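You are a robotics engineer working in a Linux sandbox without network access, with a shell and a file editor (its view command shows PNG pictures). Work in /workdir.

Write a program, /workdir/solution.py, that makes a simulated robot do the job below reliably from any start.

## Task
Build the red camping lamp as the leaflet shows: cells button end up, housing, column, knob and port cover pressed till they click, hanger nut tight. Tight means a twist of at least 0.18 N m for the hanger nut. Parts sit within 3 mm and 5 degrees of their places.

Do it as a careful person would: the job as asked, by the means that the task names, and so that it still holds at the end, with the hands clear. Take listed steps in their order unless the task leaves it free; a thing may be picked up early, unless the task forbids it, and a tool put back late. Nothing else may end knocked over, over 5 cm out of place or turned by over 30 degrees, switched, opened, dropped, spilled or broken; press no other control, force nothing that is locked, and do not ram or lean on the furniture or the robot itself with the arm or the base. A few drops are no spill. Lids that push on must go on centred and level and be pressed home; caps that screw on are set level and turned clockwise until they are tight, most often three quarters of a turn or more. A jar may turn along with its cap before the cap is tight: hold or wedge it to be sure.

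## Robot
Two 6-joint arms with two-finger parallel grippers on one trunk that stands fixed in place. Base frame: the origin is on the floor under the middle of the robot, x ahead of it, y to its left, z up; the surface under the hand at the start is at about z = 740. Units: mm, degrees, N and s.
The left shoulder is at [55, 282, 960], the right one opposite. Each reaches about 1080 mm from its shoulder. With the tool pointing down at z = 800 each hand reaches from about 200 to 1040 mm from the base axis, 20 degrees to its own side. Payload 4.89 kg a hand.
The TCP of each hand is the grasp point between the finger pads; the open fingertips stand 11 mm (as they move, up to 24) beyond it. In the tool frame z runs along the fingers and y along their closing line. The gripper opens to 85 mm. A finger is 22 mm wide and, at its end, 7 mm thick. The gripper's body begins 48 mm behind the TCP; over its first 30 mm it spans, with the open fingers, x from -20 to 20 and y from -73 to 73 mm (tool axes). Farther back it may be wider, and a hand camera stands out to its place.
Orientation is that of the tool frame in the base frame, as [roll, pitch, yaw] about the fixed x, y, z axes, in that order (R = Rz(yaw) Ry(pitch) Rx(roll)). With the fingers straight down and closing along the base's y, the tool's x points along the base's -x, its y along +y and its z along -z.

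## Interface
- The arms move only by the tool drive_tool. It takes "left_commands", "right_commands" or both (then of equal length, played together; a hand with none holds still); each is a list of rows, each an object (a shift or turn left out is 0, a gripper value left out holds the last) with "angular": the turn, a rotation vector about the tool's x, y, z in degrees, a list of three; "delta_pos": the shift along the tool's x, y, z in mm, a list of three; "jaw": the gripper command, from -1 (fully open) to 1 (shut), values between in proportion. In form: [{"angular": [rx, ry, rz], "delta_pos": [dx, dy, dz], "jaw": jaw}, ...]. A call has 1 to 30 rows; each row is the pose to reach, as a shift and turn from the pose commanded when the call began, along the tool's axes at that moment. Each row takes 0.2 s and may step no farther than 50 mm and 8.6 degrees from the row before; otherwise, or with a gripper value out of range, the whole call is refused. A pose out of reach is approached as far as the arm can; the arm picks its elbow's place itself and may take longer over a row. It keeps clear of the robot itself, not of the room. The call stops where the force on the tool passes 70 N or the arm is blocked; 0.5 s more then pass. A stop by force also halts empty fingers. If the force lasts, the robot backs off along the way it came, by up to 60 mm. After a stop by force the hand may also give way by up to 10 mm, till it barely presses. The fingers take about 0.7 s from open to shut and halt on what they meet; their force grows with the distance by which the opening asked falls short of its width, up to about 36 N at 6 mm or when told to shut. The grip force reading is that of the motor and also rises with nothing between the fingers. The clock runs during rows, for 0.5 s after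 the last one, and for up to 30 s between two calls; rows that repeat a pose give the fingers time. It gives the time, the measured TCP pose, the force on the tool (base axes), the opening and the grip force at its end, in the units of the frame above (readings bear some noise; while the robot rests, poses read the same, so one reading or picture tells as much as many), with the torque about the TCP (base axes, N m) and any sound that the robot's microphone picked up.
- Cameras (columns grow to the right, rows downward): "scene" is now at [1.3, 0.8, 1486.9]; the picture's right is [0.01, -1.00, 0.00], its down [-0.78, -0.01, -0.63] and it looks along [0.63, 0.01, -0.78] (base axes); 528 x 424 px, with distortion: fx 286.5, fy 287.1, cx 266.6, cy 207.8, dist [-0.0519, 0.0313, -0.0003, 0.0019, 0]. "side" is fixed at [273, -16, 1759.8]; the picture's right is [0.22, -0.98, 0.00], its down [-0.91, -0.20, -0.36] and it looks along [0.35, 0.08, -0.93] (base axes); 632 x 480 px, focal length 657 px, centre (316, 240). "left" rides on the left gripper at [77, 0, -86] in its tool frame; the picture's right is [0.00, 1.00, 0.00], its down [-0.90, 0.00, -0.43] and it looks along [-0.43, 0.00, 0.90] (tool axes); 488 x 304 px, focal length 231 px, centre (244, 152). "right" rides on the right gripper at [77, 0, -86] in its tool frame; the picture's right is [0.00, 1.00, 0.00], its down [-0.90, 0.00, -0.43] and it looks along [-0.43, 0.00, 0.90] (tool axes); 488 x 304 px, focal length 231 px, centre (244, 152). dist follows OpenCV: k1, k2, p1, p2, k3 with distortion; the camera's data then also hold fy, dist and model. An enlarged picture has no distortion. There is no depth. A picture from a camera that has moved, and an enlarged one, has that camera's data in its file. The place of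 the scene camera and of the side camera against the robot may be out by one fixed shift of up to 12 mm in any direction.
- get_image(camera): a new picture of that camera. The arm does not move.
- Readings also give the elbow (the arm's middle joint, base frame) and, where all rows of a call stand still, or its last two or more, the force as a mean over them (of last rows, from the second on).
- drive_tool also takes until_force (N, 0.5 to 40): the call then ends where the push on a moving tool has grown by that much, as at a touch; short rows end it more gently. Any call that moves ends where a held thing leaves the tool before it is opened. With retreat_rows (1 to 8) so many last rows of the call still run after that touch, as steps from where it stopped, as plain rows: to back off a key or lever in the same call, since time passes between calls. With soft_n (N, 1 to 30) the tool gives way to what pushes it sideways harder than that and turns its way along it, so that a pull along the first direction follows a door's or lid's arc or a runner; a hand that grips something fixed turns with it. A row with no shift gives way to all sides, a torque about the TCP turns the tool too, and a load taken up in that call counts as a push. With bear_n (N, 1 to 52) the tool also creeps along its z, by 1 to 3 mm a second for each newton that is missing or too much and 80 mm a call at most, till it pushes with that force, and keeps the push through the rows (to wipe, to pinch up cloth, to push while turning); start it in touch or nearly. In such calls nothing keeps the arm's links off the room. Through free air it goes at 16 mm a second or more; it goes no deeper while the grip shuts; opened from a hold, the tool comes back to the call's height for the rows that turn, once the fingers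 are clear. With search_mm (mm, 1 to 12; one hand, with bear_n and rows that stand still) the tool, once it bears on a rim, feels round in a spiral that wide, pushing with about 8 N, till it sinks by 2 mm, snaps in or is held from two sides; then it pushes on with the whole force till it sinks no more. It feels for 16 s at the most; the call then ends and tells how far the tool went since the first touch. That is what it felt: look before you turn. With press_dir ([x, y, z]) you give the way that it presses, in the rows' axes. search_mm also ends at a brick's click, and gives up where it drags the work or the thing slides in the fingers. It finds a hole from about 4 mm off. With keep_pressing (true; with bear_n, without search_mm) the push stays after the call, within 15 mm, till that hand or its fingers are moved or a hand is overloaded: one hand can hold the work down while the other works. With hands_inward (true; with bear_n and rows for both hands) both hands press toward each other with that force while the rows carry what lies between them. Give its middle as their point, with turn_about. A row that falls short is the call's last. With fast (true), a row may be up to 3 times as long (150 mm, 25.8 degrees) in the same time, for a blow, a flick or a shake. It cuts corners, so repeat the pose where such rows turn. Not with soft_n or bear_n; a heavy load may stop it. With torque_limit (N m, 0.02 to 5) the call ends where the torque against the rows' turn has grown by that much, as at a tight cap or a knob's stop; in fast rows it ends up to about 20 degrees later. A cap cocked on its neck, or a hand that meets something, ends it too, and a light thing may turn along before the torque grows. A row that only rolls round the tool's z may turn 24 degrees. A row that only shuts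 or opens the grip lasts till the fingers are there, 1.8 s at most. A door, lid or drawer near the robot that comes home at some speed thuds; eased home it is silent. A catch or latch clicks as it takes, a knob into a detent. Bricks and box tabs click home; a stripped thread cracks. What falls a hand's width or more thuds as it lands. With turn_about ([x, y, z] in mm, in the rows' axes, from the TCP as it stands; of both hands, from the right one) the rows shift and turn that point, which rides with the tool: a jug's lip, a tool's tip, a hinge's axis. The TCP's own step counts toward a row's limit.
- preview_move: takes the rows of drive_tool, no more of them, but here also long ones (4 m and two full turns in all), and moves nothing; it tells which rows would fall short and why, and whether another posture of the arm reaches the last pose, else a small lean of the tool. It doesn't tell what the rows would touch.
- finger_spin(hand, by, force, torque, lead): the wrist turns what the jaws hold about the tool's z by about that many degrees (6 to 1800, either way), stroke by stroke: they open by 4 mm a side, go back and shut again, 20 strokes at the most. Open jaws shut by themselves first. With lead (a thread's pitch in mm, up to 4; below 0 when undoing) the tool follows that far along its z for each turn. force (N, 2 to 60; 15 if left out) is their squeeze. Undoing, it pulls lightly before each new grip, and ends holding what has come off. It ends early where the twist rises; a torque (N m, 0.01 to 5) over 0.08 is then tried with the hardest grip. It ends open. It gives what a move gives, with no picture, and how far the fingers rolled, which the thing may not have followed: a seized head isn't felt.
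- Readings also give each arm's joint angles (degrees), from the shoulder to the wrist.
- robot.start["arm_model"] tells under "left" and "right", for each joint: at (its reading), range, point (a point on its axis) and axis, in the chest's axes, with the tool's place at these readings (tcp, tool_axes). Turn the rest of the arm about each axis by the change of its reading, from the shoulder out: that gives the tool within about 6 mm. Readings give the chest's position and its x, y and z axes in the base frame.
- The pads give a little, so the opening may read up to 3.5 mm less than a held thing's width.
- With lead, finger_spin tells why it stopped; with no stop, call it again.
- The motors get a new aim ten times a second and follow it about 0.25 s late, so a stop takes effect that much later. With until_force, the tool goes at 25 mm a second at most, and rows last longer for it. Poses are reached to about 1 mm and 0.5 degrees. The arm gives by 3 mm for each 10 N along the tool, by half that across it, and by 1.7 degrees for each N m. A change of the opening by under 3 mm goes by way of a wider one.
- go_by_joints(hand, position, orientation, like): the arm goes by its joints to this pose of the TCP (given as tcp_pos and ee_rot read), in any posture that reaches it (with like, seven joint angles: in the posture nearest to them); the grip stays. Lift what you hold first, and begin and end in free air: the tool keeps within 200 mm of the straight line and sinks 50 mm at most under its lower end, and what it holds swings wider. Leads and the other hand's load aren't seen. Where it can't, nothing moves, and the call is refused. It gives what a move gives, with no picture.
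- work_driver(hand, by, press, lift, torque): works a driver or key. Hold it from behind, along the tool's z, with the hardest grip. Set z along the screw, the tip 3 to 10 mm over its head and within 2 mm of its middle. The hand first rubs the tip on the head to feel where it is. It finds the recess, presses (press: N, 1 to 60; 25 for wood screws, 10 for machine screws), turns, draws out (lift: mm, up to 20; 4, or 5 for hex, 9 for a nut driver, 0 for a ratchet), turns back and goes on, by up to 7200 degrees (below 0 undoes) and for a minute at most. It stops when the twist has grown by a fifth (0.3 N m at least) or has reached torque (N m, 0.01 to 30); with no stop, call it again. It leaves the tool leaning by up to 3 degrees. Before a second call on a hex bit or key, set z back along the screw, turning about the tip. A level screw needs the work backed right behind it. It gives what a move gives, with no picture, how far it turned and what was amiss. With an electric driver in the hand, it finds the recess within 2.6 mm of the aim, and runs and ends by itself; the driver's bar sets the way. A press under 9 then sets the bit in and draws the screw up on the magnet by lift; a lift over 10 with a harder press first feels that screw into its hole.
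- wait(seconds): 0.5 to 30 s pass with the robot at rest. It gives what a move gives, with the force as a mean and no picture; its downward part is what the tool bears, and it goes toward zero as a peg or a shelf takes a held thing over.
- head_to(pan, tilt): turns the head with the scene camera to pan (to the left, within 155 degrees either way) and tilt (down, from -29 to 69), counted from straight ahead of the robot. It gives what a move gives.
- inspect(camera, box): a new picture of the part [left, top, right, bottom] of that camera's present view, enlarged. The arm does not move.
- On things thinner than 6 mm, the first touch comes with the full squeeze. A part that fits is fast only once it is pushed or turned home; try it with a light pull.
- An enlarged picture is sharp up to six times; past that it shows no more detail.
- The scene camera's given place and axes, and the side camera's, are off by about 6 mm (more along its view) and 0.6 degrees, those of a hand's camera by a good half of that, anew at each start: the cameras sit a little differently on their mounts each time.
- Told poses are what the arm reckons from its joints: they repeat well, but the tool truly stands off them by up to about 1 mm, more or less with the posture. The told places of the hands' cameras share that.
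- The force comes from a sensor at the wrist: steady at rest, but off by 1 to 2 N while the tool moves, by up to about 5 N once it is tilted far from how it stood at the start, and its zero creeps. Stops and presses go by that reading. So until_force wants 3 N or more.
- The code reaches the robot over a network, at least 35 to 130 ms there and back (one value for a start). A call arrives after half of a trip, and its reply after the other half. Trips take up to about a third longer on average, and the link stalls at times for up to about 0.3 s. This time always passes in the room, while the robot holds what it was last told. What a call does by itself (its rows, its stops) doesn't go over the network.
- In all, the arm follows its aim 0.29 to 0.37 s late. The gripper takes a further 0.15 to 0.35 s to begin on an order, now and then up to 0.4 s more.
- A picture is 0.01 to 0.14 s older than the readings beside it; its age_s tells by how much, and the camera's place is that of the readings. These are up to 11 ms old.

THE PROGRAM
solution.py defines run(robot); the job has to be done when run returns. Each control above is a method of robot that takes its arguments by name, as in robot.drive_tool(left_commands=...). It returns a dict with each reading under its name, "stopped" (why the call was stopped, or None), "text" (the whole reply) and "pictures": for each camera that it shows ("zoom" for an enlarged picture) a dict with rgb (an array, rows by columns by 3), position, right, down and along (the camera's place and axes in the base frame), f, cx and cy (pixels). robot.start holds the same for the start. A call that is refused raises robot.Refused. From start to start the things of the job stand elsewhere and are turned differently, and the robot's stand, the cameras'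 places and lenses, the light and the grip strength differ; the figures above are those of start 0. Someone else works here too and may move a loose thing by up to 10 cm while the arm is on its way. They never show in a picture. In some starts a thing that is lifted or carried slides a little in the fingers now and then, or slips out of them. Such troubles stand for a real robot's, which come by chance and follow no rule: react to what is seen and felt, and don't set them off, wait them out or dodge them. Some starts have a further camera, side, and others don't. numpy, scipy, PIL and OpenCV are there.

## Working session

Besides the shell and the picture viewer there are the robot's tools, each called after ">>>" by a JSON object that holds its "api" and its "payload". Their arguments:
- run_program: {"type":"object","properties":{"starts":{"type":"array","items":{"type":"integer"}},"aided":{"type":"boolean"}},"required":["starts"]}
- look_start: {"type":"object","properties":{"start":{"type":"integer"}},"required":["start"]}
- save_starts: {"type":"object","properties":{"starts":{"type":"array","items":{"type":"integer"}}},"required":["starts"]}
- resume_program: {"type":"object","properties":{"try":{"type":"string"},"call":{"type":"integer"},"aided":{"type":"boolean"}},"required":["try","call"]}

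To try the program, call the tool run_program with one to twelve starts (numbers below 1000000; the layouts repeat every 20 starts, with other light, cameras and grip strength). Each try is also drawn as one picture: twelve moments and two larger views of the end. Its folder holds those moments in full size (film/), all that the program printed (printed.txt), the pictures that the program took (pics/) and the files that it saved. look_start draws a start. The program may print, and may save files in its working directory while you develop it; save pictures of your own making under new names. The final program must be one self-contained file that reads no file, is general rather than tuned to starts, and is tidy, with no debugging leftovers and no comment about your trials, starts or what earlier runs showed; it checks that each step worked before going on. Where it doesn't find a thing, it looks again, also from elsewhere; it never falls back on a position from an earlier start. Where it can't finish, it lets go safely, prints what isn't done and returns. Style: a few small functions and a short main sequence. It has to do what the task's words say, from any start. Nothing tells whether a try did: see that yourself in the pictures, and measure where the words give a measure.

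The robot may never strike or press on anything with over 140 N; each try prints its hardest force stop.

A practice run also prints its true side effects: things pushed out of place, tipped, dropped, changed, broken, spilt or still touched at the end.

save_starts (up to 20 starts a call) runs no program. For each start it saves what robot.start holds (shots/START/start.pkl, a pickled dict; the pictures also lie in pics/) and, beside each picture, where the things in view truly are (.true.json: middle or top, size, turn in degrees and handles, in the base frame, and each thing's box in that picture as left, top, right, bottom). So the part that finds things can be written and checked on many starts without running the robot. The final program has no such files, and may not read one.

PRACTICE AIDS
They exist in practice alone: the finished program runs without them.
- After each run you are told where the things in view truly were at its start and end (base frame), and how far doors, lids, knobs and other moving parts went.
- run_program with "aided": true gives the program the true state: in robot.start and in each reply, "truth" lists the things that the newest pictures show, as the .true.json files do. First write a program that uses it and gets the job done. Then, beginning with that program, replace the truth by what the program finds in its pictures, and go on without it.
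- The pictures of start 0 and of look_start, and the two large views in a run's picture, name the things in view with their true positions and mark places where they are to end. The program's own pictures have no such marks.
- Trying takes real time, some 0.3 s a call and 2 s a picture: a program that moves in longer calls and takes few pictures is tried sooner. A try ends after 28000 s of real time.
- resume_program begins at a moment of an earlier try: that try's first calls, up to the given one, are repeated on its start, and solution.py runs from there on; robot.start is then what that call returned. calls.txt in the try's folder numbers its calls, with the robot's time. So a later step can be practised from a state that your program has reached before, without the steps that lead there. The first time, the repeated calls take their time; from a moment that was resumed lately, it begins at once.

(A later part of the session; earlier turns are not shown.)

```bash
cd /workdir; cut -c1-220 runs/017_start41/log.txt | head -230
```

```text
   3.1    fit calibrate change [-0.55 -3.67  3.41] [-0.1 -0.2 -0.2] share 0.79 177
   5.8    fit calibrate change [ 1.05 -1.   -3.42] [-0.  -0.2 -0. ] share 0.86 203
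  22.8       l move {} [401.6 449.9 999. ] err [ 1.6 -0.1 -1. ] roll 28 F [ 0.  -0.2  0. ] Mz 0.01 w 85.3 
  32.0       r move {} [ 761.5 -129.7 1040.2] err [1.5 0.3 0.2] roll 12 F [-0.3 -0.4  0.1] Mz 0.0 w 85.3 
  36.5   survey leafl[962 -28] base[683 -25] stand[656 195] colum[ 553 -158] diffu[ 679 -447] housi[761 390] cell[712 116] cell[545 341] hood[575 -71] board[803  13]! nut[ 722 -194] ring[ 911 -303] knob[795  95] cone[ 63
  52.8       r move {} [684.1 -25.2 876. ] err [ 1.3 -0.4  1. ] roll 22 F [-0.3 -0.8  0.1] Mz 0.02 w 85.3 
  52.8    recognise base [682.91 -24.41 740.49] [  0.   -0.  -92.5] off [0.1 0.4 0.5] 0.93 575
  52.8   plan first cell left None w 18.3 lean 0 cost -0.3 at [712. 116. 772.]
  58.3       r move {} [ 396.9 -448.5  999.1] err [-3.1  1.5 -0.9] roll -28 F [-0.4 -0.1  0.1] Mz 0.0 w 85.3 
  62.8       l move {} [709.9 114.  863.4] err [-2.3 -2.2  0.4] roll 7 F [-0.1  0.3  0.6] Mz 0.0 w 27.3 
  62.8    recognise first cell [711.68 115.5  739.83] [ 0. -0.  0.] off [-0.5 -0.7 -0.2] 0.82 180
  67.3       l move {'until_force': 4} [711.5 115.6 811.9] err [-0.2  0.1  0.3] roll 1 F [0.1 0.3 0.1] Mz 0.02 w 27.3 
  68.7       l set_opening {} [711.5 115.5 811.9]  roll 1 F [0.1 0.1 0.5] Mz -0.01 w 18.1 
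  72.6    fit check_lamp change [-0.02  0.02  0.12] [-0. -0.  0.] share 0.87 479
  74.2    fit check_hold change [ 0.02  0.08 -0.05] [ 0.  -0.4  0.1] share 0.89 188
  74.2    fit check_hold change [-0.07  0.12  0.18] [-0.  -0.5  0.5] share 0.88 182
  74.2    fit check_lamp change [ 0. -0. -0.] [-0. -0.  0.] share 0.87 442
  77.9   lined up first cell seat z 818.3 err [0.7  0.04] hold [-0.17  0.13 72.12] [127.1 126.9   0.3] lamp [682.99 -24.24 740.72] [  0.   -0.  -92.5]
  80.2       l move {'until_force': 4} [692.1   5.7 818. ] err [-0.3 -0.2  7.7] roll -5 F [0.6 0.1 0.9] Mz 0.0 w 18.1 stopped in row 8 (left hand): the force on the tool changed by as much as was asked; the commanded pos
  82.1       l insert {'bear_n': 10} [692.4   5.5 817.8]  roll -5 F [-1.2  1.1  8.4] Mz 0.01 w 18.1 
  83.9       l set_opening {} [692.4   5.5 818. ]  roll -5 F [0.2 0.4 0.3] Mz 0.0 w 26.9 
  85.4       l move {} [691.4   5.7 844.5] err [-1.   0.2 -4.4] roll -5 F [ 0.2  0.3 -0.1] Mz -0.01 w 26.9 
  85.4    fit mount change [-0.38  0.54  0.43] [ 0.1  0.3 -0.1] share 0.92 208
  85.4   plan second cell left None w 18.3 lean 0 cost -1.1 at [545. 341. 772.]
  88.9    recognise second cell [544.62 342.26 739.87] [-0. -0.  0.] off [-0.3  0.9 -0.1] 0.85 194
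  93.4       l move {'until_force': 4} [544.3 342.8 811.7] err [-0.3  0.5  0.1] roll -8 F [0.2 0.3 0.9] Mz 0.01 w 26.9 
  94.8       l set_opening {} [544.2 342.8 811.8]  roll -8 F [0.2 0.  0.7] Mz 0.0 w 18.5 
 103.7    fit check_lamp change [-0.    0.02  0.19] [-0.  0. -0.] share 0.94 589
 105.2    fit check_hold change [0.25 0.65 0.09] [0.2 0.4 0. ] share 0.86 191
 105.2    fit check_hold change [0.25 0.84 0.44] [0.1 0.4 0.4] share 0.86 189
 105.2    fit check_lamp change [-0.01 -0.04 -0.14] [-0.  0. -0.] share 0.91 471
 109.0   lined up second cell seat z 818.1 err [0.06 0.45] hold [ 0.39 -0.41 71.84] [  46.5 -173.8   -0.7] lamp [683.02 -24.17 740.77] [ -0.   -0.  -92.6]
 111.2       l move {'until_force': 4} [689.8 -18.8 817.6] err [-0.4 -0.1  7.5] roll 68 F [0.  0.  1.8] Mz 0.0 w 18.5 stopped in row 8 (left hand): the force on the tool changed by as much as was asked; the commanded pos
 113.2       l insert {'bear_n': 10} [690.  -19.  817.6]  roll 68 F [-1.2  1.3  9. ] Mz 0.02 w 18.5 
 114.9       l set_opening {} [690.  -18.9 817.6]  roll 68 F [0.2 0.6 0.9] Mz 0.0 w 27.9 
 116.5       l move {} [690.2 -18.8 845. ] err [ 0.2  0.1 -4. ] roll 68 F [ 0.3  0.6 -0.2] Mz 0.01 w 27.9 
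 116.5    fit mount change [-0.   1.1  0.5] [ 0.2 -0.   0.1] share 0.93 188
 116.5   plan board left hand_over w 30.0 lean 0 cost 0.3 at [803.  13. 746.]
 119.6    recognise board [818.48 -10.4  740.91] [-81.2 -25.6  28.4] off [-0.8 -1.2  0. ] 0.93 373
 125.2       l move {'until_force': 4} [803.9  10.7 764.4] err [-0.   0.3  0.1] roll 35 F [0.5 0.4 0.5] Mz -0.01 w 39.3 
 126.6       l set_opening {} [803.8  10.7 764.4]  roll 35 F [0.3 0.5 0.5] Mz 0.0 w 30.0 
 136.9    fit check_hold change [-0.21 -0.02  0.65] [0.3 0.6 0.1] share 0.95 466
 136.9    fit check_hold change [-0.23 -0.02  0.74] [0.3 0.6 0.1] share 0.95 466
 141.5       r move {} [ 558.2  -34.9 1115.8] err [ 1.9 -0.1 -0.6] roll 49 F [-0.8 -2.1 -0.8] Mz -0.21 w 42.4 
 141.5    fit hand_over change [ 0.29 -0.78 -0.37] [-0.1  0.1 -0. ] share 0.77 318
 144.9       r move {'until_force': 4} [ 535.4  -13.8 1083.3] err [0.4 0.2 0.3] roll 51 F [-0.3 -2.2 -1.1] Mz -0.2 w 42.4 
 147.2       r set_opening {} [ 535.4  -13.9 1083.4]  roll 51 F [-0.7 -2.5 -0.9] Mz -0.18 w 30.0 
 148.5       l set_opening {} [ 508.7   12.9 1068.7]  roll -164 F [ 0.1  0.4 -0.6] Mz -0.06 w 44.1 
 158.4       l move {} [ 401.8  449.9 1000.2] err [ 1.8 -0.1  0.2] roll 28 F [0.5 0.  0.7] Mz 0.0 w 44.1 
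 161.8    fit check_lamp change [-0.02  0.    0.06] [-0. -0. -0.] share 0.88 814
 163.4    fit check_hold change [0.39 0.53 0.04] [0.3 0.1 0.1] share 0.8 382
 163.4    fit check_hold change [0.28 0.54 0.17] [0.3 0.6 0.2] share 0.86 459
 163.4    fit check_lamp change [-0.01  0.    0.03] [-0. -0. -0.] share 0.83 380
 167.2   lined up board seat z 813.9 err [ 0.32 -0.27] hold [-3.5   0.24 63.51] [ 126.9 -127.3    0.2] lamp [682.66 -24.27 740.94] [ -0.   -0.  -92.5]
 169.3       r move {'until_force': 4} [666.   -5.5 813.7] err [0.2 0.2 7.8] roll 27 F [-0.1 -0.4  0.6] Mz 0.01 w 30.0 stopped in row 7 (right hand): the force on the tool changed by as much as was asked; the commanded p
 171.2       r insert {'bear_n': 10} [666.2  -5.4 813.6]  roll 27 F [-2.2 -1.1 11.1] Mz -0.01 w 30.0 
 173.0       r set_opening {} [666.2  -5.4 813.7]  roll 27 F [0.  0.1 0.3] Mz 0.01 w 38.9 
 174.6       r move {} [665.3  -5.5 842.5] err [-0.9 -0.1 -5.5] roll 27 F [-0.3  0.1  0.1] Mz 0.0 w 38.9 
 174.6    fit mount change [ 1.05  0.16 -0.08] [-0.1 -0.8  0.1] share 0.86 344
 174.6   plan port cover left None w 12.0 lean 0 cost -0.4 at [795. 180. 748.]
 178.7       r move {} [ 398.5 -448.3 1002.6] err [-1.5  1.7  2.6] roll -28 F [0.2 0.2 0.4] Mz 0.01 w 38.9 
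 182.9       l move {} [793.  177.6 853.7] err [-1.9 -2.3 -0.1] roll 24 F [0.3 0.6 0.8] Mz 0.01 w 20.8 
 182.9    recognise port cover [794.43 179.85 740.02] [ -0.    0.  153.3] off [-0.5 -0.   0. ] 0.93 203
 190.0       l move {'until_force': 4} [793.7 180.1 773.9] err [-0.7  0.3  0. ] roll 19 F [0.4 0.5 0.8] Mz 0.01 w 20.8 
 191.3       l set_opening {} [793.7 180.1 773.9]  roll 19 F [0.7 0.7 0.9] Mz 0.01 w 12.0 
 197.7       l move {} [699.1 -64.1 911.6] err [-1.7  0.2  1.2] roll 65 F [0.3 0.9 0.1] Mz -0.01 w 12.0 
 198.6       l move {} [699.3 -63.9 911.6] err [-1.5  0.4  1.2] roll 65 F [-0.1  0.8  0. ] Mz 0.0 w 12.0 
 198.6    fit check_lamp change [-0.02 -0.01 -0.16] [-0. -0. -0.] share 0.92 713
 200.2    fit check_hold change [-0.2  -0.11  0.22] [-0.8  0.4  0.4] share 0.95 177
 200.2    fit check_hold change [-0.1   0.42  0.81] [-0.4  0.3  1.2] share 0.88 151
 200.2    fit check_lamp change [-0.   -0.   -0.01] [-0. -0.  0.] share 0.84 572
 204.0   lined up port cover seat z 793.3 err [0.09 0.06] hold [-0.88 -0.1  33.65] [-179.7    0.5   -1.4] lamp [682.75 -23.97 740.68] [ -0.   -0.  -92.6]
 205.6       l move {'until_force': 4} [701.  -64.6 792.8] err [ 0.1 -0.2  7.5] roll 65 F [0.2 0.4 1.8] Mz 0.0 w 12.0 heard: snap | stopped in row 5 (left hand): the force on the tool changed by as much as was asked; the
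 207.6       l insert {'bear_n': 10} [701.  -64.6 792.8]  roll 65 F [-2.2  2.1 10.7] Mz -0.01 w 12.0 
 209.8       l set_opening {} [701.  -64.6 792.8]  roll 65 F [0.1 0.7 0.9] Mz 0.0 w 20.8 
 211.6       l move {} [701.1 -63.9 844.5] err [ 0.1  0.7 -4.8] roll 65 F [0.  0.4 0.1] Mz -0.01 w 20.8 
 211.6    fit mount change [ 0.68 -0.08  0.17] [-0.3 -0.9 -0.1] share 0.96 283
 211.6   plan knob left None w 21.0 lean 0 cost -0.1 at [795.  95. 747.]
 215.4    recognise knob [795.    96.39 740.22] [0. 0. 0.] off [-0.4  1.1  0.2] 0.94 224
 219.9       l move {'until_force': 4} [794.3  96.8 771.8] err [-0.7  0.4 -0.1] roll 16 F [0.2 0.9 0.8] Mz -0.01 w 30.0 
 221.2       l set_opening {} [795.4  96.7 772. ]  roll 16 F [-0.2  0.7  0.8] Mz -0.01 w 20.8 
 227.4    fit check_lamp change [ 0.02  0.01 -0.08] [-0. -0.  0.] share 0.75 325
 229.0    fit check_hold change [-0.74 -0.06  1.  ] [-0.4  0.4  0. ] share 0.96 250
 229.0    fit check_hold change [-0.95 -0.23  1.3 ] [-0.5  0.6  0.1] share 0.96 249
 229.0    fit check_lamp change [ 0.01  0.   -0.03] [-0. -0.  0.] share 0.76 199
 232.8   lined up knob seat z 797.3 err [-0.12 -0.27] hold [ 0.77 -0.01 30.79] [   0.  -179.4   -0.1] lamp [683.19 -23.95 740.51] [ -0.   -0.  -92.5]
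 234.6       l move {'until_force': 4} [661.5 -62.8 798. ] err [-0.2  0.2  8.7] roll -71 F [0.8 0.9 1.2] Mz 0.0 w 20.8 heard: snap | stopped in row 6 (left hand): the force on the tool changed by as much as was asked; th
 236.5       l insert {'bear_n': 10} [661.5 -62.8 798. ]  roll -71 F [-2.2  2.8 11. ] Mz -0.01 w 20.8 
 239.0       l set_opening {} [661.4 -62.8 797.8]  roll -71 F [0.3 1.  0.5] Mz 0.0 w 30.0 
 240.8       l move {} [661.5 -62.8 843.9] err [ 0.1  0.  -4.6] roll -71 F [0.1 0.5 0.5] Mz -0.02 w 30.0 
 240.8    fit mount change [-0.31 -0.01  0.56] [-0.4  0.3  0.3] share 0.99 325
 240.8   plan housing left None w 57.9 lean 0 cost -1.0 at [761. 390. 772.]
 244.9    recognise housing [758.99 389.32 740.63] [-0. -0. -0.] off [-1.6 -0.2  0.6] 0.91 300
 249.9       l move {'until_force': 4} [759.5 389.8 801.9] err [0.5 0.5 0.4] roll 8 F [0.3 1.  0.8] Mz 0.01 w 66.8 
 252.2       l set_opening {} [759.5 389.8 801.9]  roll 8 F [0.  1.  0.7] Mz 0.0 w 57.5 
 257.5    fit check_lamp change [-0.04  0.05  0.31] [-0.  0. -0.] share 0.82 522
 258.9    fit check_hold change [0.63 0.27 0.21] [-0.2 -0.5 -0.1] share 0.88 280
 258.9    fit check_hold change [0.63 0.26 0.23] [-0.2 -0.6  0.3] share 0.87 276
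 258.9    fit check_lamp change [ 0.   -0.01 -0.05] [-0.  0.  0.] share 0.81 442
 262.8   lined up housing seat z 828.3 err [ 0.1  -0.17] hold [-0.01 -0.04 61.07] [-46.5 173.3  -0.2] lamp [683.26 -24.23 740.89] [ -0.   -0.  -92.7]
 266.4       l move {'until_force': 4} [684.4  -6.3 827.9] err [-0.4  0.3  7.6] roll -7 F [-1.   2.2  0.4] Mz -0.01 w 57.5 heard: snap | stopped in row 15 (left hand): the force on the tool changed by as much as was aske
 268.3       l insert {'bear_n': 10} [684.5  -6.6 827.7]  roll -7 F [-3.   3.  10.5] Mz -0.05 w 57.5 
 270.1       l set_opening {} [684.5  -6.6 827.7]  roll -7 F [0.3 1.  0.3] Mz 0.0 w 66.8 
 271.6       l move {} [684.8  -6.6 858.8] err [ 0.3  0.  -5.2] roll -7 F [ 0.1  0.6 -0.1] Mz -0.01 w 66.8 
 271.6    fit mount change [ 0.36 -0.21 -0.29] [-0.1 -0.3 -0.4] share 0.94 357
 271.6   plan column right None w 17.9 lean 0 cost -0.4 at [ 553. -158.  799.]
 279.3       r move {} [ 552.4 -158.   908.4] err [-0.4  0.1 -1.9] roll -6 F [-0.1  0.3  0.7] Mz 0.01 w 26.9 
 279.3    recognise column [ 551.6  -159.14  747.02] [-0. -0. -0.] off [-1.2 -1.1  0. ] 0.78 163
 285.4       r move {'until_force': 4} [ 551.4 -159.3  828.9] err [-0.2 -0.2  0.1] roll -1 F [-0.5 -0.1  0. ] Mz 0.01 w 26.9 
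 286.7       r set_opening {} [ 551.4 -159.3  829. ]  roll -1 F [-0.3  0.1  0.1] Mz 0.0 w 17.6 
 291.0    fit check_lamp change [ 0.02 -0.   -0.1 ] [ 0. -0. -0.] share 0.81 478
 292.4    fit check_hold change [ 0.12 -0.23  0.27] [-0.1 -0.2 -0. ] share 0.69 75
 292.4    fit check_hold change [-0.36 -0.49  1.78] [ 0.  -0.5  0. ] share 0.75 100
 292.4    fit check_lamp change [-0.05 -0.    0.26] [ 0. -0. -0.] share 0.82 476
 296.2   lined up column seat z 900.2 err [ 0.26 -0.65] hold [-0.24 -0.16 81.71] [-68.8 166.2   0.2] lamp [683.29 -23.7  741.15] [ -0.   -0.  -92.5]
 298.1       r move {'until_force': 4} [683.8  -6.7 899.1] err [-0.5 -0.2  6.9] roll -4 F [ 0.3 -0.4 -1.1] Mz 0.03 w 17.6 heard: snap | stopped in row 7 (right hand): the force on the tool changed by as much as was asked
 300.0       r insert {'bear_n': 10} [683.9  -6.6 899.1]  roll -4 F [-2.2 -1.7  9.9] Mz 0.01 w 17.6 
 301.8       r set_opening {} [683.9  -6.7 899.1]  roll -4 F [ 0.1 -0.2  0.6] Mz 0.01 w 26.5 
 303.7       r move {} [684.2  -6.4 957. ] err [ 0.3  0.3 -4.4] roll -4 F [-0.2 -0.5  0.2] Mz -0.01 w 26.5 
 303.7    fit mount change [-0.88 -1.1  -0.11] [-0.1  0.2 -0. ] share 0.73 135
 303.7   plan ring right None w 36.0 lean 0 cost 0.7 at [ 911. -303.  746.]
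 311.0    recognise ring [ 910.48 -301.81  740.14] [ 0.  0. -0.] off [-0.7  1.3  0.1] 0.89 218
 315.4       r move {'until_force': 4} [ 910.8 -302.5  767.4] err [ 0.3 -0.7  0.7] roll -91 F [ 0.  -0.2  0.6] Mz 0.01 w 45.6 
 317.4       r set_opening {} [ 910.8 -302.5  767.4]  roll -91 F [-0.2  0.1  0.2] Mz 0.01 w 35.7 
 326.6    fit check_hold change [ 0.18 -0.27  0.13] [ 1.7 -3.5 -0.1] share 0.84 217
 326.6    fit check_hold change [ 0.16 -0.3   0.27] [ 1.7 -3.8 -1. ] share 0.81 198
 326.6    fit check_lamp change [ 0.05  0.01 -0.28] [-0. -0.  0.] share 0.8 483
 330.4   lined up ring seat z 854.1 err [ 0.13 -0.15] hold [-0.73  0.   27.13] [-140.9  107.9   -4.7] lamp [683.18 -24.6  740.79] [ -0.   -0.  -92.4]
 335.1       r move {'until_force': 4} [685.   -6.1 877.8] err [-0.1  0.2 -0.8] roll -4 F [ 0.1 -0.3  0.6] Mz 0.01 w 35.7 
 336.7       r set_opening {} [685.   -6.1 877.9]  roll -4 F [0.1 0.  0.5] Mz 0.01 w 45.6 
 338.8    fit mount change [0.29 0.29 0.31] [ 1.4 -2.2  0.4] share 0.8 114
 338.8   plan cone right None w 41.9 lean 0 cost -0.5 at [ 633. -189.  750.]
 342.1    recognise cone [ 632.76 -188.66  740.35] [-0.  0. -0.] off [-0.1  0.8  0.3] 0.85 364
 345.8       r move {'until_force': 4} [ 633.3 -188.8  764.3] err [ 0.5 -0.1  0.2] roll 10 F [0.  0.1 0.5] Mz 0.0 w 51.7 
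 348.0       r set_opening {} [ 633.3 -188.8  764.4]  roll 10 F [-0.2  0.1  0.4] Mz 0.0 w 42.0 
 352.8    fit check_hold change [-0.22 -0.23  0.46] [ 0.2 -0.1 -0.1] share 0.95 517
 352.8    fit check_hold change [-0.27 -0.25  0.52] [ 0.2 -0.  -1.5] share 0.95 524
 352.8    fit check_lamp change [-0.03 -0.    0.13] [-0. -0.  0.] share 0.82 551
 356.7   lined up cone seat z 862.8 err [-0.01 -0.08] hold [ 0.84  0.04 23.6 ] [ 46.4 173.7  -0.1] lamp [683.15 -24.63 740.96] [ -0.   -0.  -92.5]
 361.3       r move {'until_force': 4} [684.9  -6.2 879.1] err [0.2 0.1 0.3] roll -4 F [-0.1  0.6  0.1] Mz 0.01 w 42.0 
 362.8       r set_opening {} [684.9  -6.2 879.2]  roll -4 F [-0.2  0.   0.1] Mz 0.02 w 51.7 
 364.9    fit mount change [0.34 0.1  0.42] [-0.1 -0.2 -0.3] share 0.99 474
 364.9   plan diffuser right None w 51.9 lean 0 cost -1.5 at [ 679. -447.  777.]
 369.1    recognise diffuser [ 677.35 -446.24  741.08] [-0. -0. -0.] off [-2.   0.5  1.1] 0.99 343
 373.9       r move {'until_force': 4} [ 677.5 -446.6  813.2] err [ 0.2 -0.4 -0. ] roll 0 F [-0.3 -0.3  0.5] Mz 0.01 w 61.5 
 375.9       r set_opening {} [ 677.6 -446.6  813.4]  roll 0 F [-0.1 -0.6  1. ] Mz 0.01 w 51.2 
 381.7       r move {} [ 685.    -6.6 1018.3] err [ 0.6  0.1 -2.2] roll -4 F [-0.1  0.1  0. ] Mz 0.0 w 51.2 
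 381.7    fit check_hold change [-0.03  0.04 -0.19] [ 0.3  0.  -0. ] share 0.93 301
 381.7    fit check_hold change [-0.01  0.09 -0.21] [ 0.3  0.  -0.4] share 0.94 313
 381.7    fit check_lamp change [-0.02 -0.    0.12] [ 0.  0. -0.] share 0.84 623
 385.6   lined up diffuser seat z 899.8 err [0.26 0.35] hold [ 0.35  0.33 72.51] [-23.5 178.4  -0.4] lamp [683.3  -24.92 741.11] [ -0.   -0.  -92.6]
 390.3       r move {'until_force': 4} [684.6  -6.2 919.5] err [-0.2  0.2 -0.2] roll -4 F [ 0.1 -0.1  0.1] Mz 0.01 w 51.2 
 392.4       r move {'until_force': 4} [684.3  -6.3 899.6] err [-0.5  0.1  7.8] roll -4 F [ 0.  -0.4  1.3] Mz -0.01 w 51.2 stopped in row 7 (right hand): the force on the tool changed by as much as was asked; the command
 394.3       r insert {'bear_n': 10} [684.4  -6.5 899.4]  roll -4 F [-2.1 -1.3  9. ] Mz 0.01 w 51.2 
 396.8       r set_opening {} [684.4  -6.5 899.4]  roll -4 F [0.1 0.3 0.7] Mz 0.0 w 60.5 
 398.5       r move {} [684.3  -6.6 951.7] err [-0.1 -0.1 -4.7] roll -4 F [-0.1 -0.2  0.3] Mz 0.01 w 60.5 
 398.5    fit mount change [-0.13 -0.23  0.08] [-0.1 -0.   0.4] share 0.99 335
 398.5   plan hood right None w 57.9 lean 0 cost -0.2 at [575. -71. 746.]
 401.3    recognise hood [573.96 -70.65 740.67] [ 0. -0.  0.] off [-0.6  0.4  0.7] 0.85 336
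 404.8       r move {'until_force': 4} [574.  -70.2 761.5] err [ 0.   0.5 -0.1] roll 7 F [ 0.1 -0.1  0.6] Mz 0.01 w 67.2 
 407.0       r set_opening {} [574.  -70.2 761.6]  roll 7 F [ 0.1 -0.1  0.4] Mz 0.01 w 56.5 
 411.4    fit check_hold change [-0.45  0.24  0.16] [-0.  -0.   0.1] share 0.85 370
 411.4    fit check_hold change [-0.5   0.22  0.22] [-0.1 -0.   1.7] share 0.84 361
 411.4    fit check_lamp change [ 0.06  0.01 -0.27] [ 0.  0. -0.] share 0.84 493
 415.3   lined up hood seat z 922.6 err [-0.25  0.61] hold [ 0.44 -0.   20.77] [-89.9 155.9   0.1] lamp [683.42 -24.78 740.79] [ -0.   -0.  -92.6]
 417.7       r move {'until_force': 4} [684.5  -6.  922.8] err [ 0.1 -0.   8.2] roll -4 F [-0.5 -0.1  0.7] Mz 0.0 w 56.5 stopped in row 9 (right hand): the force on the tool changed by as much as was asked; the commanded
 419.6       r insert {'bear_n': 10} [684.6  -6.1 922.7]  roll -4 F [-1.9  0.9 10. ] Mz 0.0 w 56.5 
 421.4       r set_opening {} [684.6  -6.1 922.8]  roll -4 F [-0.5  0.1  0.7] Mz 0.0 w 65.5 
 423.0       r move {} [684.6  -6.3 950.2] err [ 0.  -0.2 -4.5] roll -4 F [-0.8 -0.4 -0.1] Mz -0.01 w 65.5 
 423.0    fit mount change [0.38 0.46 0.23] [ 0.1 -0.2  0.6] share 0.87 411
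 423.0   plan nut right None w 28.1 lean 0 cost -0.6 at [ 722. -194.  759.]
 426.0    recognise nut [ 721.89 -194.11  740.07] [ 0.   0.  97.2] off [-0.5  0.1  0.1] 0.84 255
 434.1       r move {'until_force': 4} [ 721.8 -193.7  766.4] err [-0.1  0.4  0.1] roll 1 F [ 0.2 -0.2  0.5] Mz 0.01 w 37.6 
 435.4       r set_opening {} [ 721.8 -193.7  766.4]  roll 1 F [0.4 0.3 0.8] Mz 0.02 w 27.9 
 445.5    fit check_hold change [ 0.21 -0.37  0.26] [ 0.2  0.  -0.1] share 0.84 248
 445.5    fit check_hold change [ 0.25 -0.34  0.36] [ 0.3  0.1 -0.2] share 0.84 246
 445.5    fit check_lamp change [-0.03 -0.01 -0.31] [-0.  0. -0.] share 0.73 420
 449.4   lined up nut seat z 946.3 err [-0.28 -0.18] hold [ 0.09 -0.01 26.07] [-127.  -127.3   -0.2] lamp [683.13 -24.57 740.4 ] [ -0.  -0. -93.]
 450.8       r move {'until_force': 4} [683.7  -6.4 945.5] err [-0.   0.3  7.2] roll -169 F [-0.6  0.2  0.3] Mz 0.01 w 27.9 stopped in row 4 (right hand): the force on the tool changed by as much as was asked; the comman
 452.7       r insert {'bear_n': 10} [683.8  -6.6 945.5]  roll -169 F [-1.6  1.2  9.7] Mz 0.0 w 27.9 
 456.1       r twist {'bear_n': 22, 'torque_limit': 0.1} [684.9  -6.5 936.9]  roll 24 F [-1.7 -0.2  1.3] Mz -0.02 w 27.3 stopped in row 10 (right hand): the torque grew by the amount asked; the commanded pose is now the 
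 457.1       r twist {'bear_n': 22, 'torque_limit': 0.1} [684.4  -6.4 936.9]  roll 38 F [-1.7 -0.4  2.6] Mz 0.04 w 27.3 stopped in row 3 (right hand): the torque grew by the amount asked; the commanded pose is now the me
 458.3       r twist {'bear_n': 22, 'torque_limit': 0.1} [684.5  -6.4 936.9]  roll 56 F [-1.4  0.3  0.8] Mz -0.01 w 27.3 stopped in row 3 (right hand): the torque grew by the amount asked; the commanded pose is now the m
 459.5       r twist {'bear_n': 22, 'torque_limit': 0.1} [684.9  -6.4 936.9]  roll 81 F [-1.5 -0.3  1.2] Mz 0.0 w 27.3 stopped in row 3 (right hand): the torque grew by the amount asked; the commanded pose is now the mea
 460.6       r twist {'bear_n': 22, 'torque_limit': 0.1} [685.2  -7.  936.8]  roll 100 F [-1.  -1.1  1.9] Mz 0.02 w 27.3 stopped in row 3 (right hand): the torque grew by the amount asked; the commanded pose is now the m
 461.7       r twist {'bear_n': 22, 'torque_limit': 0.1} [685.2  -7.1 936.7]  roll 112 F [-0.2 -1.7  1.7] Mz -0.03 w 27.3 stopped in row 3 (right hand): the torque grew by the amount asked; the commanded pose is now the 
 462.7       r twist {'bear_n': 22, 'torque_limit': 0.1} [685.2  -7.2 936.7]  roll 122 F [ 0.1 -0.1  1.1] Mz 0.02 w 27.3 stopped in row 3 (right hand): the torque grew by the amount asked; the commanded pose is now the m
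 463.8       r twist {'bear_n': 22, 'torque_limit': 0.1} [685.2  -7.2 936.7]  roll 130 F [ 0.2 -1.2  0.2] Mz -0.02 w 27.3 stopped in row 3 (right hand): the torque grew by the amount asked; the commanded pose is now the 
 464.8       r twist {'bear_n': 22, 'torque_limit': 0.1} [685.2  -7.2 936.7]  roll 141 F [-1.3  0.3  1.5] Mz 0.03 w 27.3 stopped in row 3 (right hand): the torque grew by the amount asked; the commanded pose is now the m
 466.0       r twist {'bear_n': 22, 'torque_limit': 0.1} [685.1  -7.2 936.7]  roll 151 F [-0.6 -0.2  2. ] Mz -0.03 w 27.3 stopped in row 3 (right hand): the torque grew by the amount asked; the commanded pose is now the 
 467.3       r set_opening {} [685.1  -7.2 936.7]  roll 151 F [-0.1  0.4  0.1] Mz 0.0 w 37.2 
 472.2       r twist {} [685.5  -6.4 937. ]  roll -175 F [-0.7  0.2  0. ] Mz 0.0 w 37.2 right hand out of reach, approached as far as the arm can: row 15 (row 15: joint 6 at its end (1 is at the shoulder); short by 1.0 m
 473.6       r set_opening {} [685.5  -6.7 936.8]  roll -175 F [ 0.4 -0.8  0.1] Mz 0.01 w 27.9 
 474.8       r twist {'bear_n': 22, 'torque_limit': 0.1} [685.7  -6.8 936.8]  roll -148 F [-0.6 -0.7  1.4] Mz -0.03 w 27.9 stopped in row 3 (right hand): the torque grew by the amount asked; the commanded pose is now the
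 476.0       r twist {'bear_n': 22, 'torque_limit': 0.1} [685.8  -7.1 936.8]  roll -120 F [-0.8 -0.8  2.5] Mz 0.06 w 27.9 stopped in row 3 (right hand): the torque grew by the amount asked; the commanded pose is now the 
 477.2       r twist {'bear_n': 22, 'torque_limit': 0.1} [685.6  -7.3 936.8]  roll -101 F [-0.3 -0.1  1.5] Mz 0.0 w 27.9 stopped in row 3 (right hand): the torque grew by the amount asked; the commanded pose is now the m
 478.3       r twist {'bear_n': 22, 'torque_limit': 0.1} [685.6  -7.3 936.8]  roll -80 F [-0.5  0.2  1.2] Mz 0.06 w 27.9 stopped in row 3 (right hand): the torque grew by the amount asked; the commanded pose is now the m
 479.5       r twist {'bear_n': 22, 'torque_limit': 0.1} [685.2  -7.4 936.6]  roll -63 F [0.1 0.2 2. ] Mz 0.0 w 27.9 stopped in row 3 (right hand): the torque grew by the amount asked; the commanded pose is now the measu
 480.6       r twist {'bear_n': 22, 'torque_limit': 0.1} [685.2  -7.3 936.6]  roll -49 F [ 0.2 -0.2  1.8] Mz -0.01 w 27.9 stopped in row 3 (right hand): the torque grew by the amount asked; the commanded pose is now the 
 481.7       r twist {'bear_n': 22, 'torque_limit': 0.1} [685.   -7.2 936.6]  roll -28 F [-0.6  0.3  2.1] Mz 0.01 w 27.9 stopped in row 3 (right hand): the torque grew by the amount asked; the commanded pose is now the m
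 482.8       r twist {'bear_n': 22, 'torque_limit': 0.1} [684.9  -7.2 936.6]  roll -18 F [0.1 0.4 1. ] Mz -0.04 w 27.9 stopped in row 3 (right hand): the torque grew by the amount asked; the commanded pose is now the mea
 483.8       r twist {'bear_n': 22, 'torque_limit': 0.1} [684.9  -7.1 936.6]  roll -6 F [ 0.2 -1.2  3. ] Mz 0.06 w 27.9 stopped in row 2 (right hand): the torque grew by the amount asked; the commanded pose is now the me
 485.0       r twist {'bear_n': 22, 'torque_limit': 0.1} [684.8  -7.  936.6]  roll 14 F [ 0.  -0.4  1.4] Mz -0.03 w 27.9 stopped in row 3 (right hand): the torque grew by the amount asked; the commanded pose is now the m
 486.1       r twist {'bear_n': 22, 'torque_limit': 0.1} [684.9  -6.9 936.6]  roll 27 F [-0.1  0.1  0.5] Mz -0.01 w 27.9 stopped in row 3 (right hand): the torque grew by the amount asked; the commanded pose is now the m
 487.1       r twist {'bear_n': 22, 'torque_limit': 0.1} [684.9  -6.9 936.5]  roll 33 F [-1.  -0.6  1.6] Mz -0.02 w 27.9 stopped in row 3 (right hand): the torque grew by the amount asked; the commanded pose is now the m
 488.1       r twist {'bear_n': 22, 'torque_limit': 0.1} [684.7  -6.9 936.7]  roll 41 F [-0.8 -0.1  1.4] Mz -0.04 w 27.9 stopped in row 2 (right hand): the torque grew by the amount asked; the commanded pose is now the m
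 488.1 >>> nut: the nut doesn't get tight
 491.9       r move {} [ 404.9 -452.5  999.4] err [ 4.9 -2.5 -0.6] roll -28 F [-0.1  0.7 -5.4] Mz -0.01 w 27.9 
 551.0   survey leafl[960 -27] baseNone stand[655 195] nut[ 722 -194] stand[ 552 -163]
 551.0 >>> nut: not found: base
 604.6       l move {} [ 469.7  393.  1041.8] err [-0.3 -0.3  1.8] roll 120 F [0.7 0.9 0.3] Mz -0.01 w 85.3 
 613.3       l move {} [ 758.6  130.  1039.4] err [-1.4  0.  -0.6] roll 98 F [ 0.2  1.4 -0.1] Mz 0.0 w 85.3 
 617.8   survey leafl[962 -27] baseNone stand[655 195] nut[ 722 -194] stand[ 552 -163]
 617.8 >>> nut: not found: base
 675.5       l move {} [ 619.9  398.4 1040. ] err [-0.1 -1.6 -0. ] roll 122 F [ 0.6  1.1 -0.1] Mz 0.0 w 85.3 
 680.6       l move {} [ 758.6  130.1 1041.8] err [-1.4  0.1  1.8] roll 98 F [0.4 0.8 0.1] Mz -0.01 w 85.3 
 685.1   survey leafl[960 -27] baseNone stand[655 195] nut[ 722 -194] stand[ 552 -162]
 685.1 >>> nut: not found: base
 695.2       l move {} [ 471.9  399.7 1040.1] err [ 1.9 -0.3  0.1] roll 16 F [0.  0.7 0.3] Mz 0.0 w 85.3 
 713.3       l move {} [ 471.   343.4 1038.7] err [ 1.  -0.3 -1.3] roll -79 F [0.2 0.7 0. ] Mz 0.02 w 85.3 
 715.5       l move {} [ 471.4  399.9 1038.7] err [ 1.4 -0.1 -1.3] roll -94 F [ 0.3  0.7 -0.2] Mz -0.01 w 85.3 
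 739.0       l move {} [ 471.   392.8 1041.3] err [ 1.  -0.4  1.3] roll 120 F [-0.2  0.6 -0.2] Mz 0.0 w 85.3 
 740.3       l move {} [ 471.4  399.6 1041.3] err [ 1.4 -0.4  1.3] roll 126 F [ 0.4  0.8 -0.1] Mz 0.0 w 85.3 
 752.2   survey leafl[960 -27] baseNone stand[655 196] nut[ 722 -194] stand[ 552 -163]
 752.2 >>> nut: not found: base
 752.2 >>> Stopped: the nut is not mounted. Not mounted: nut
```

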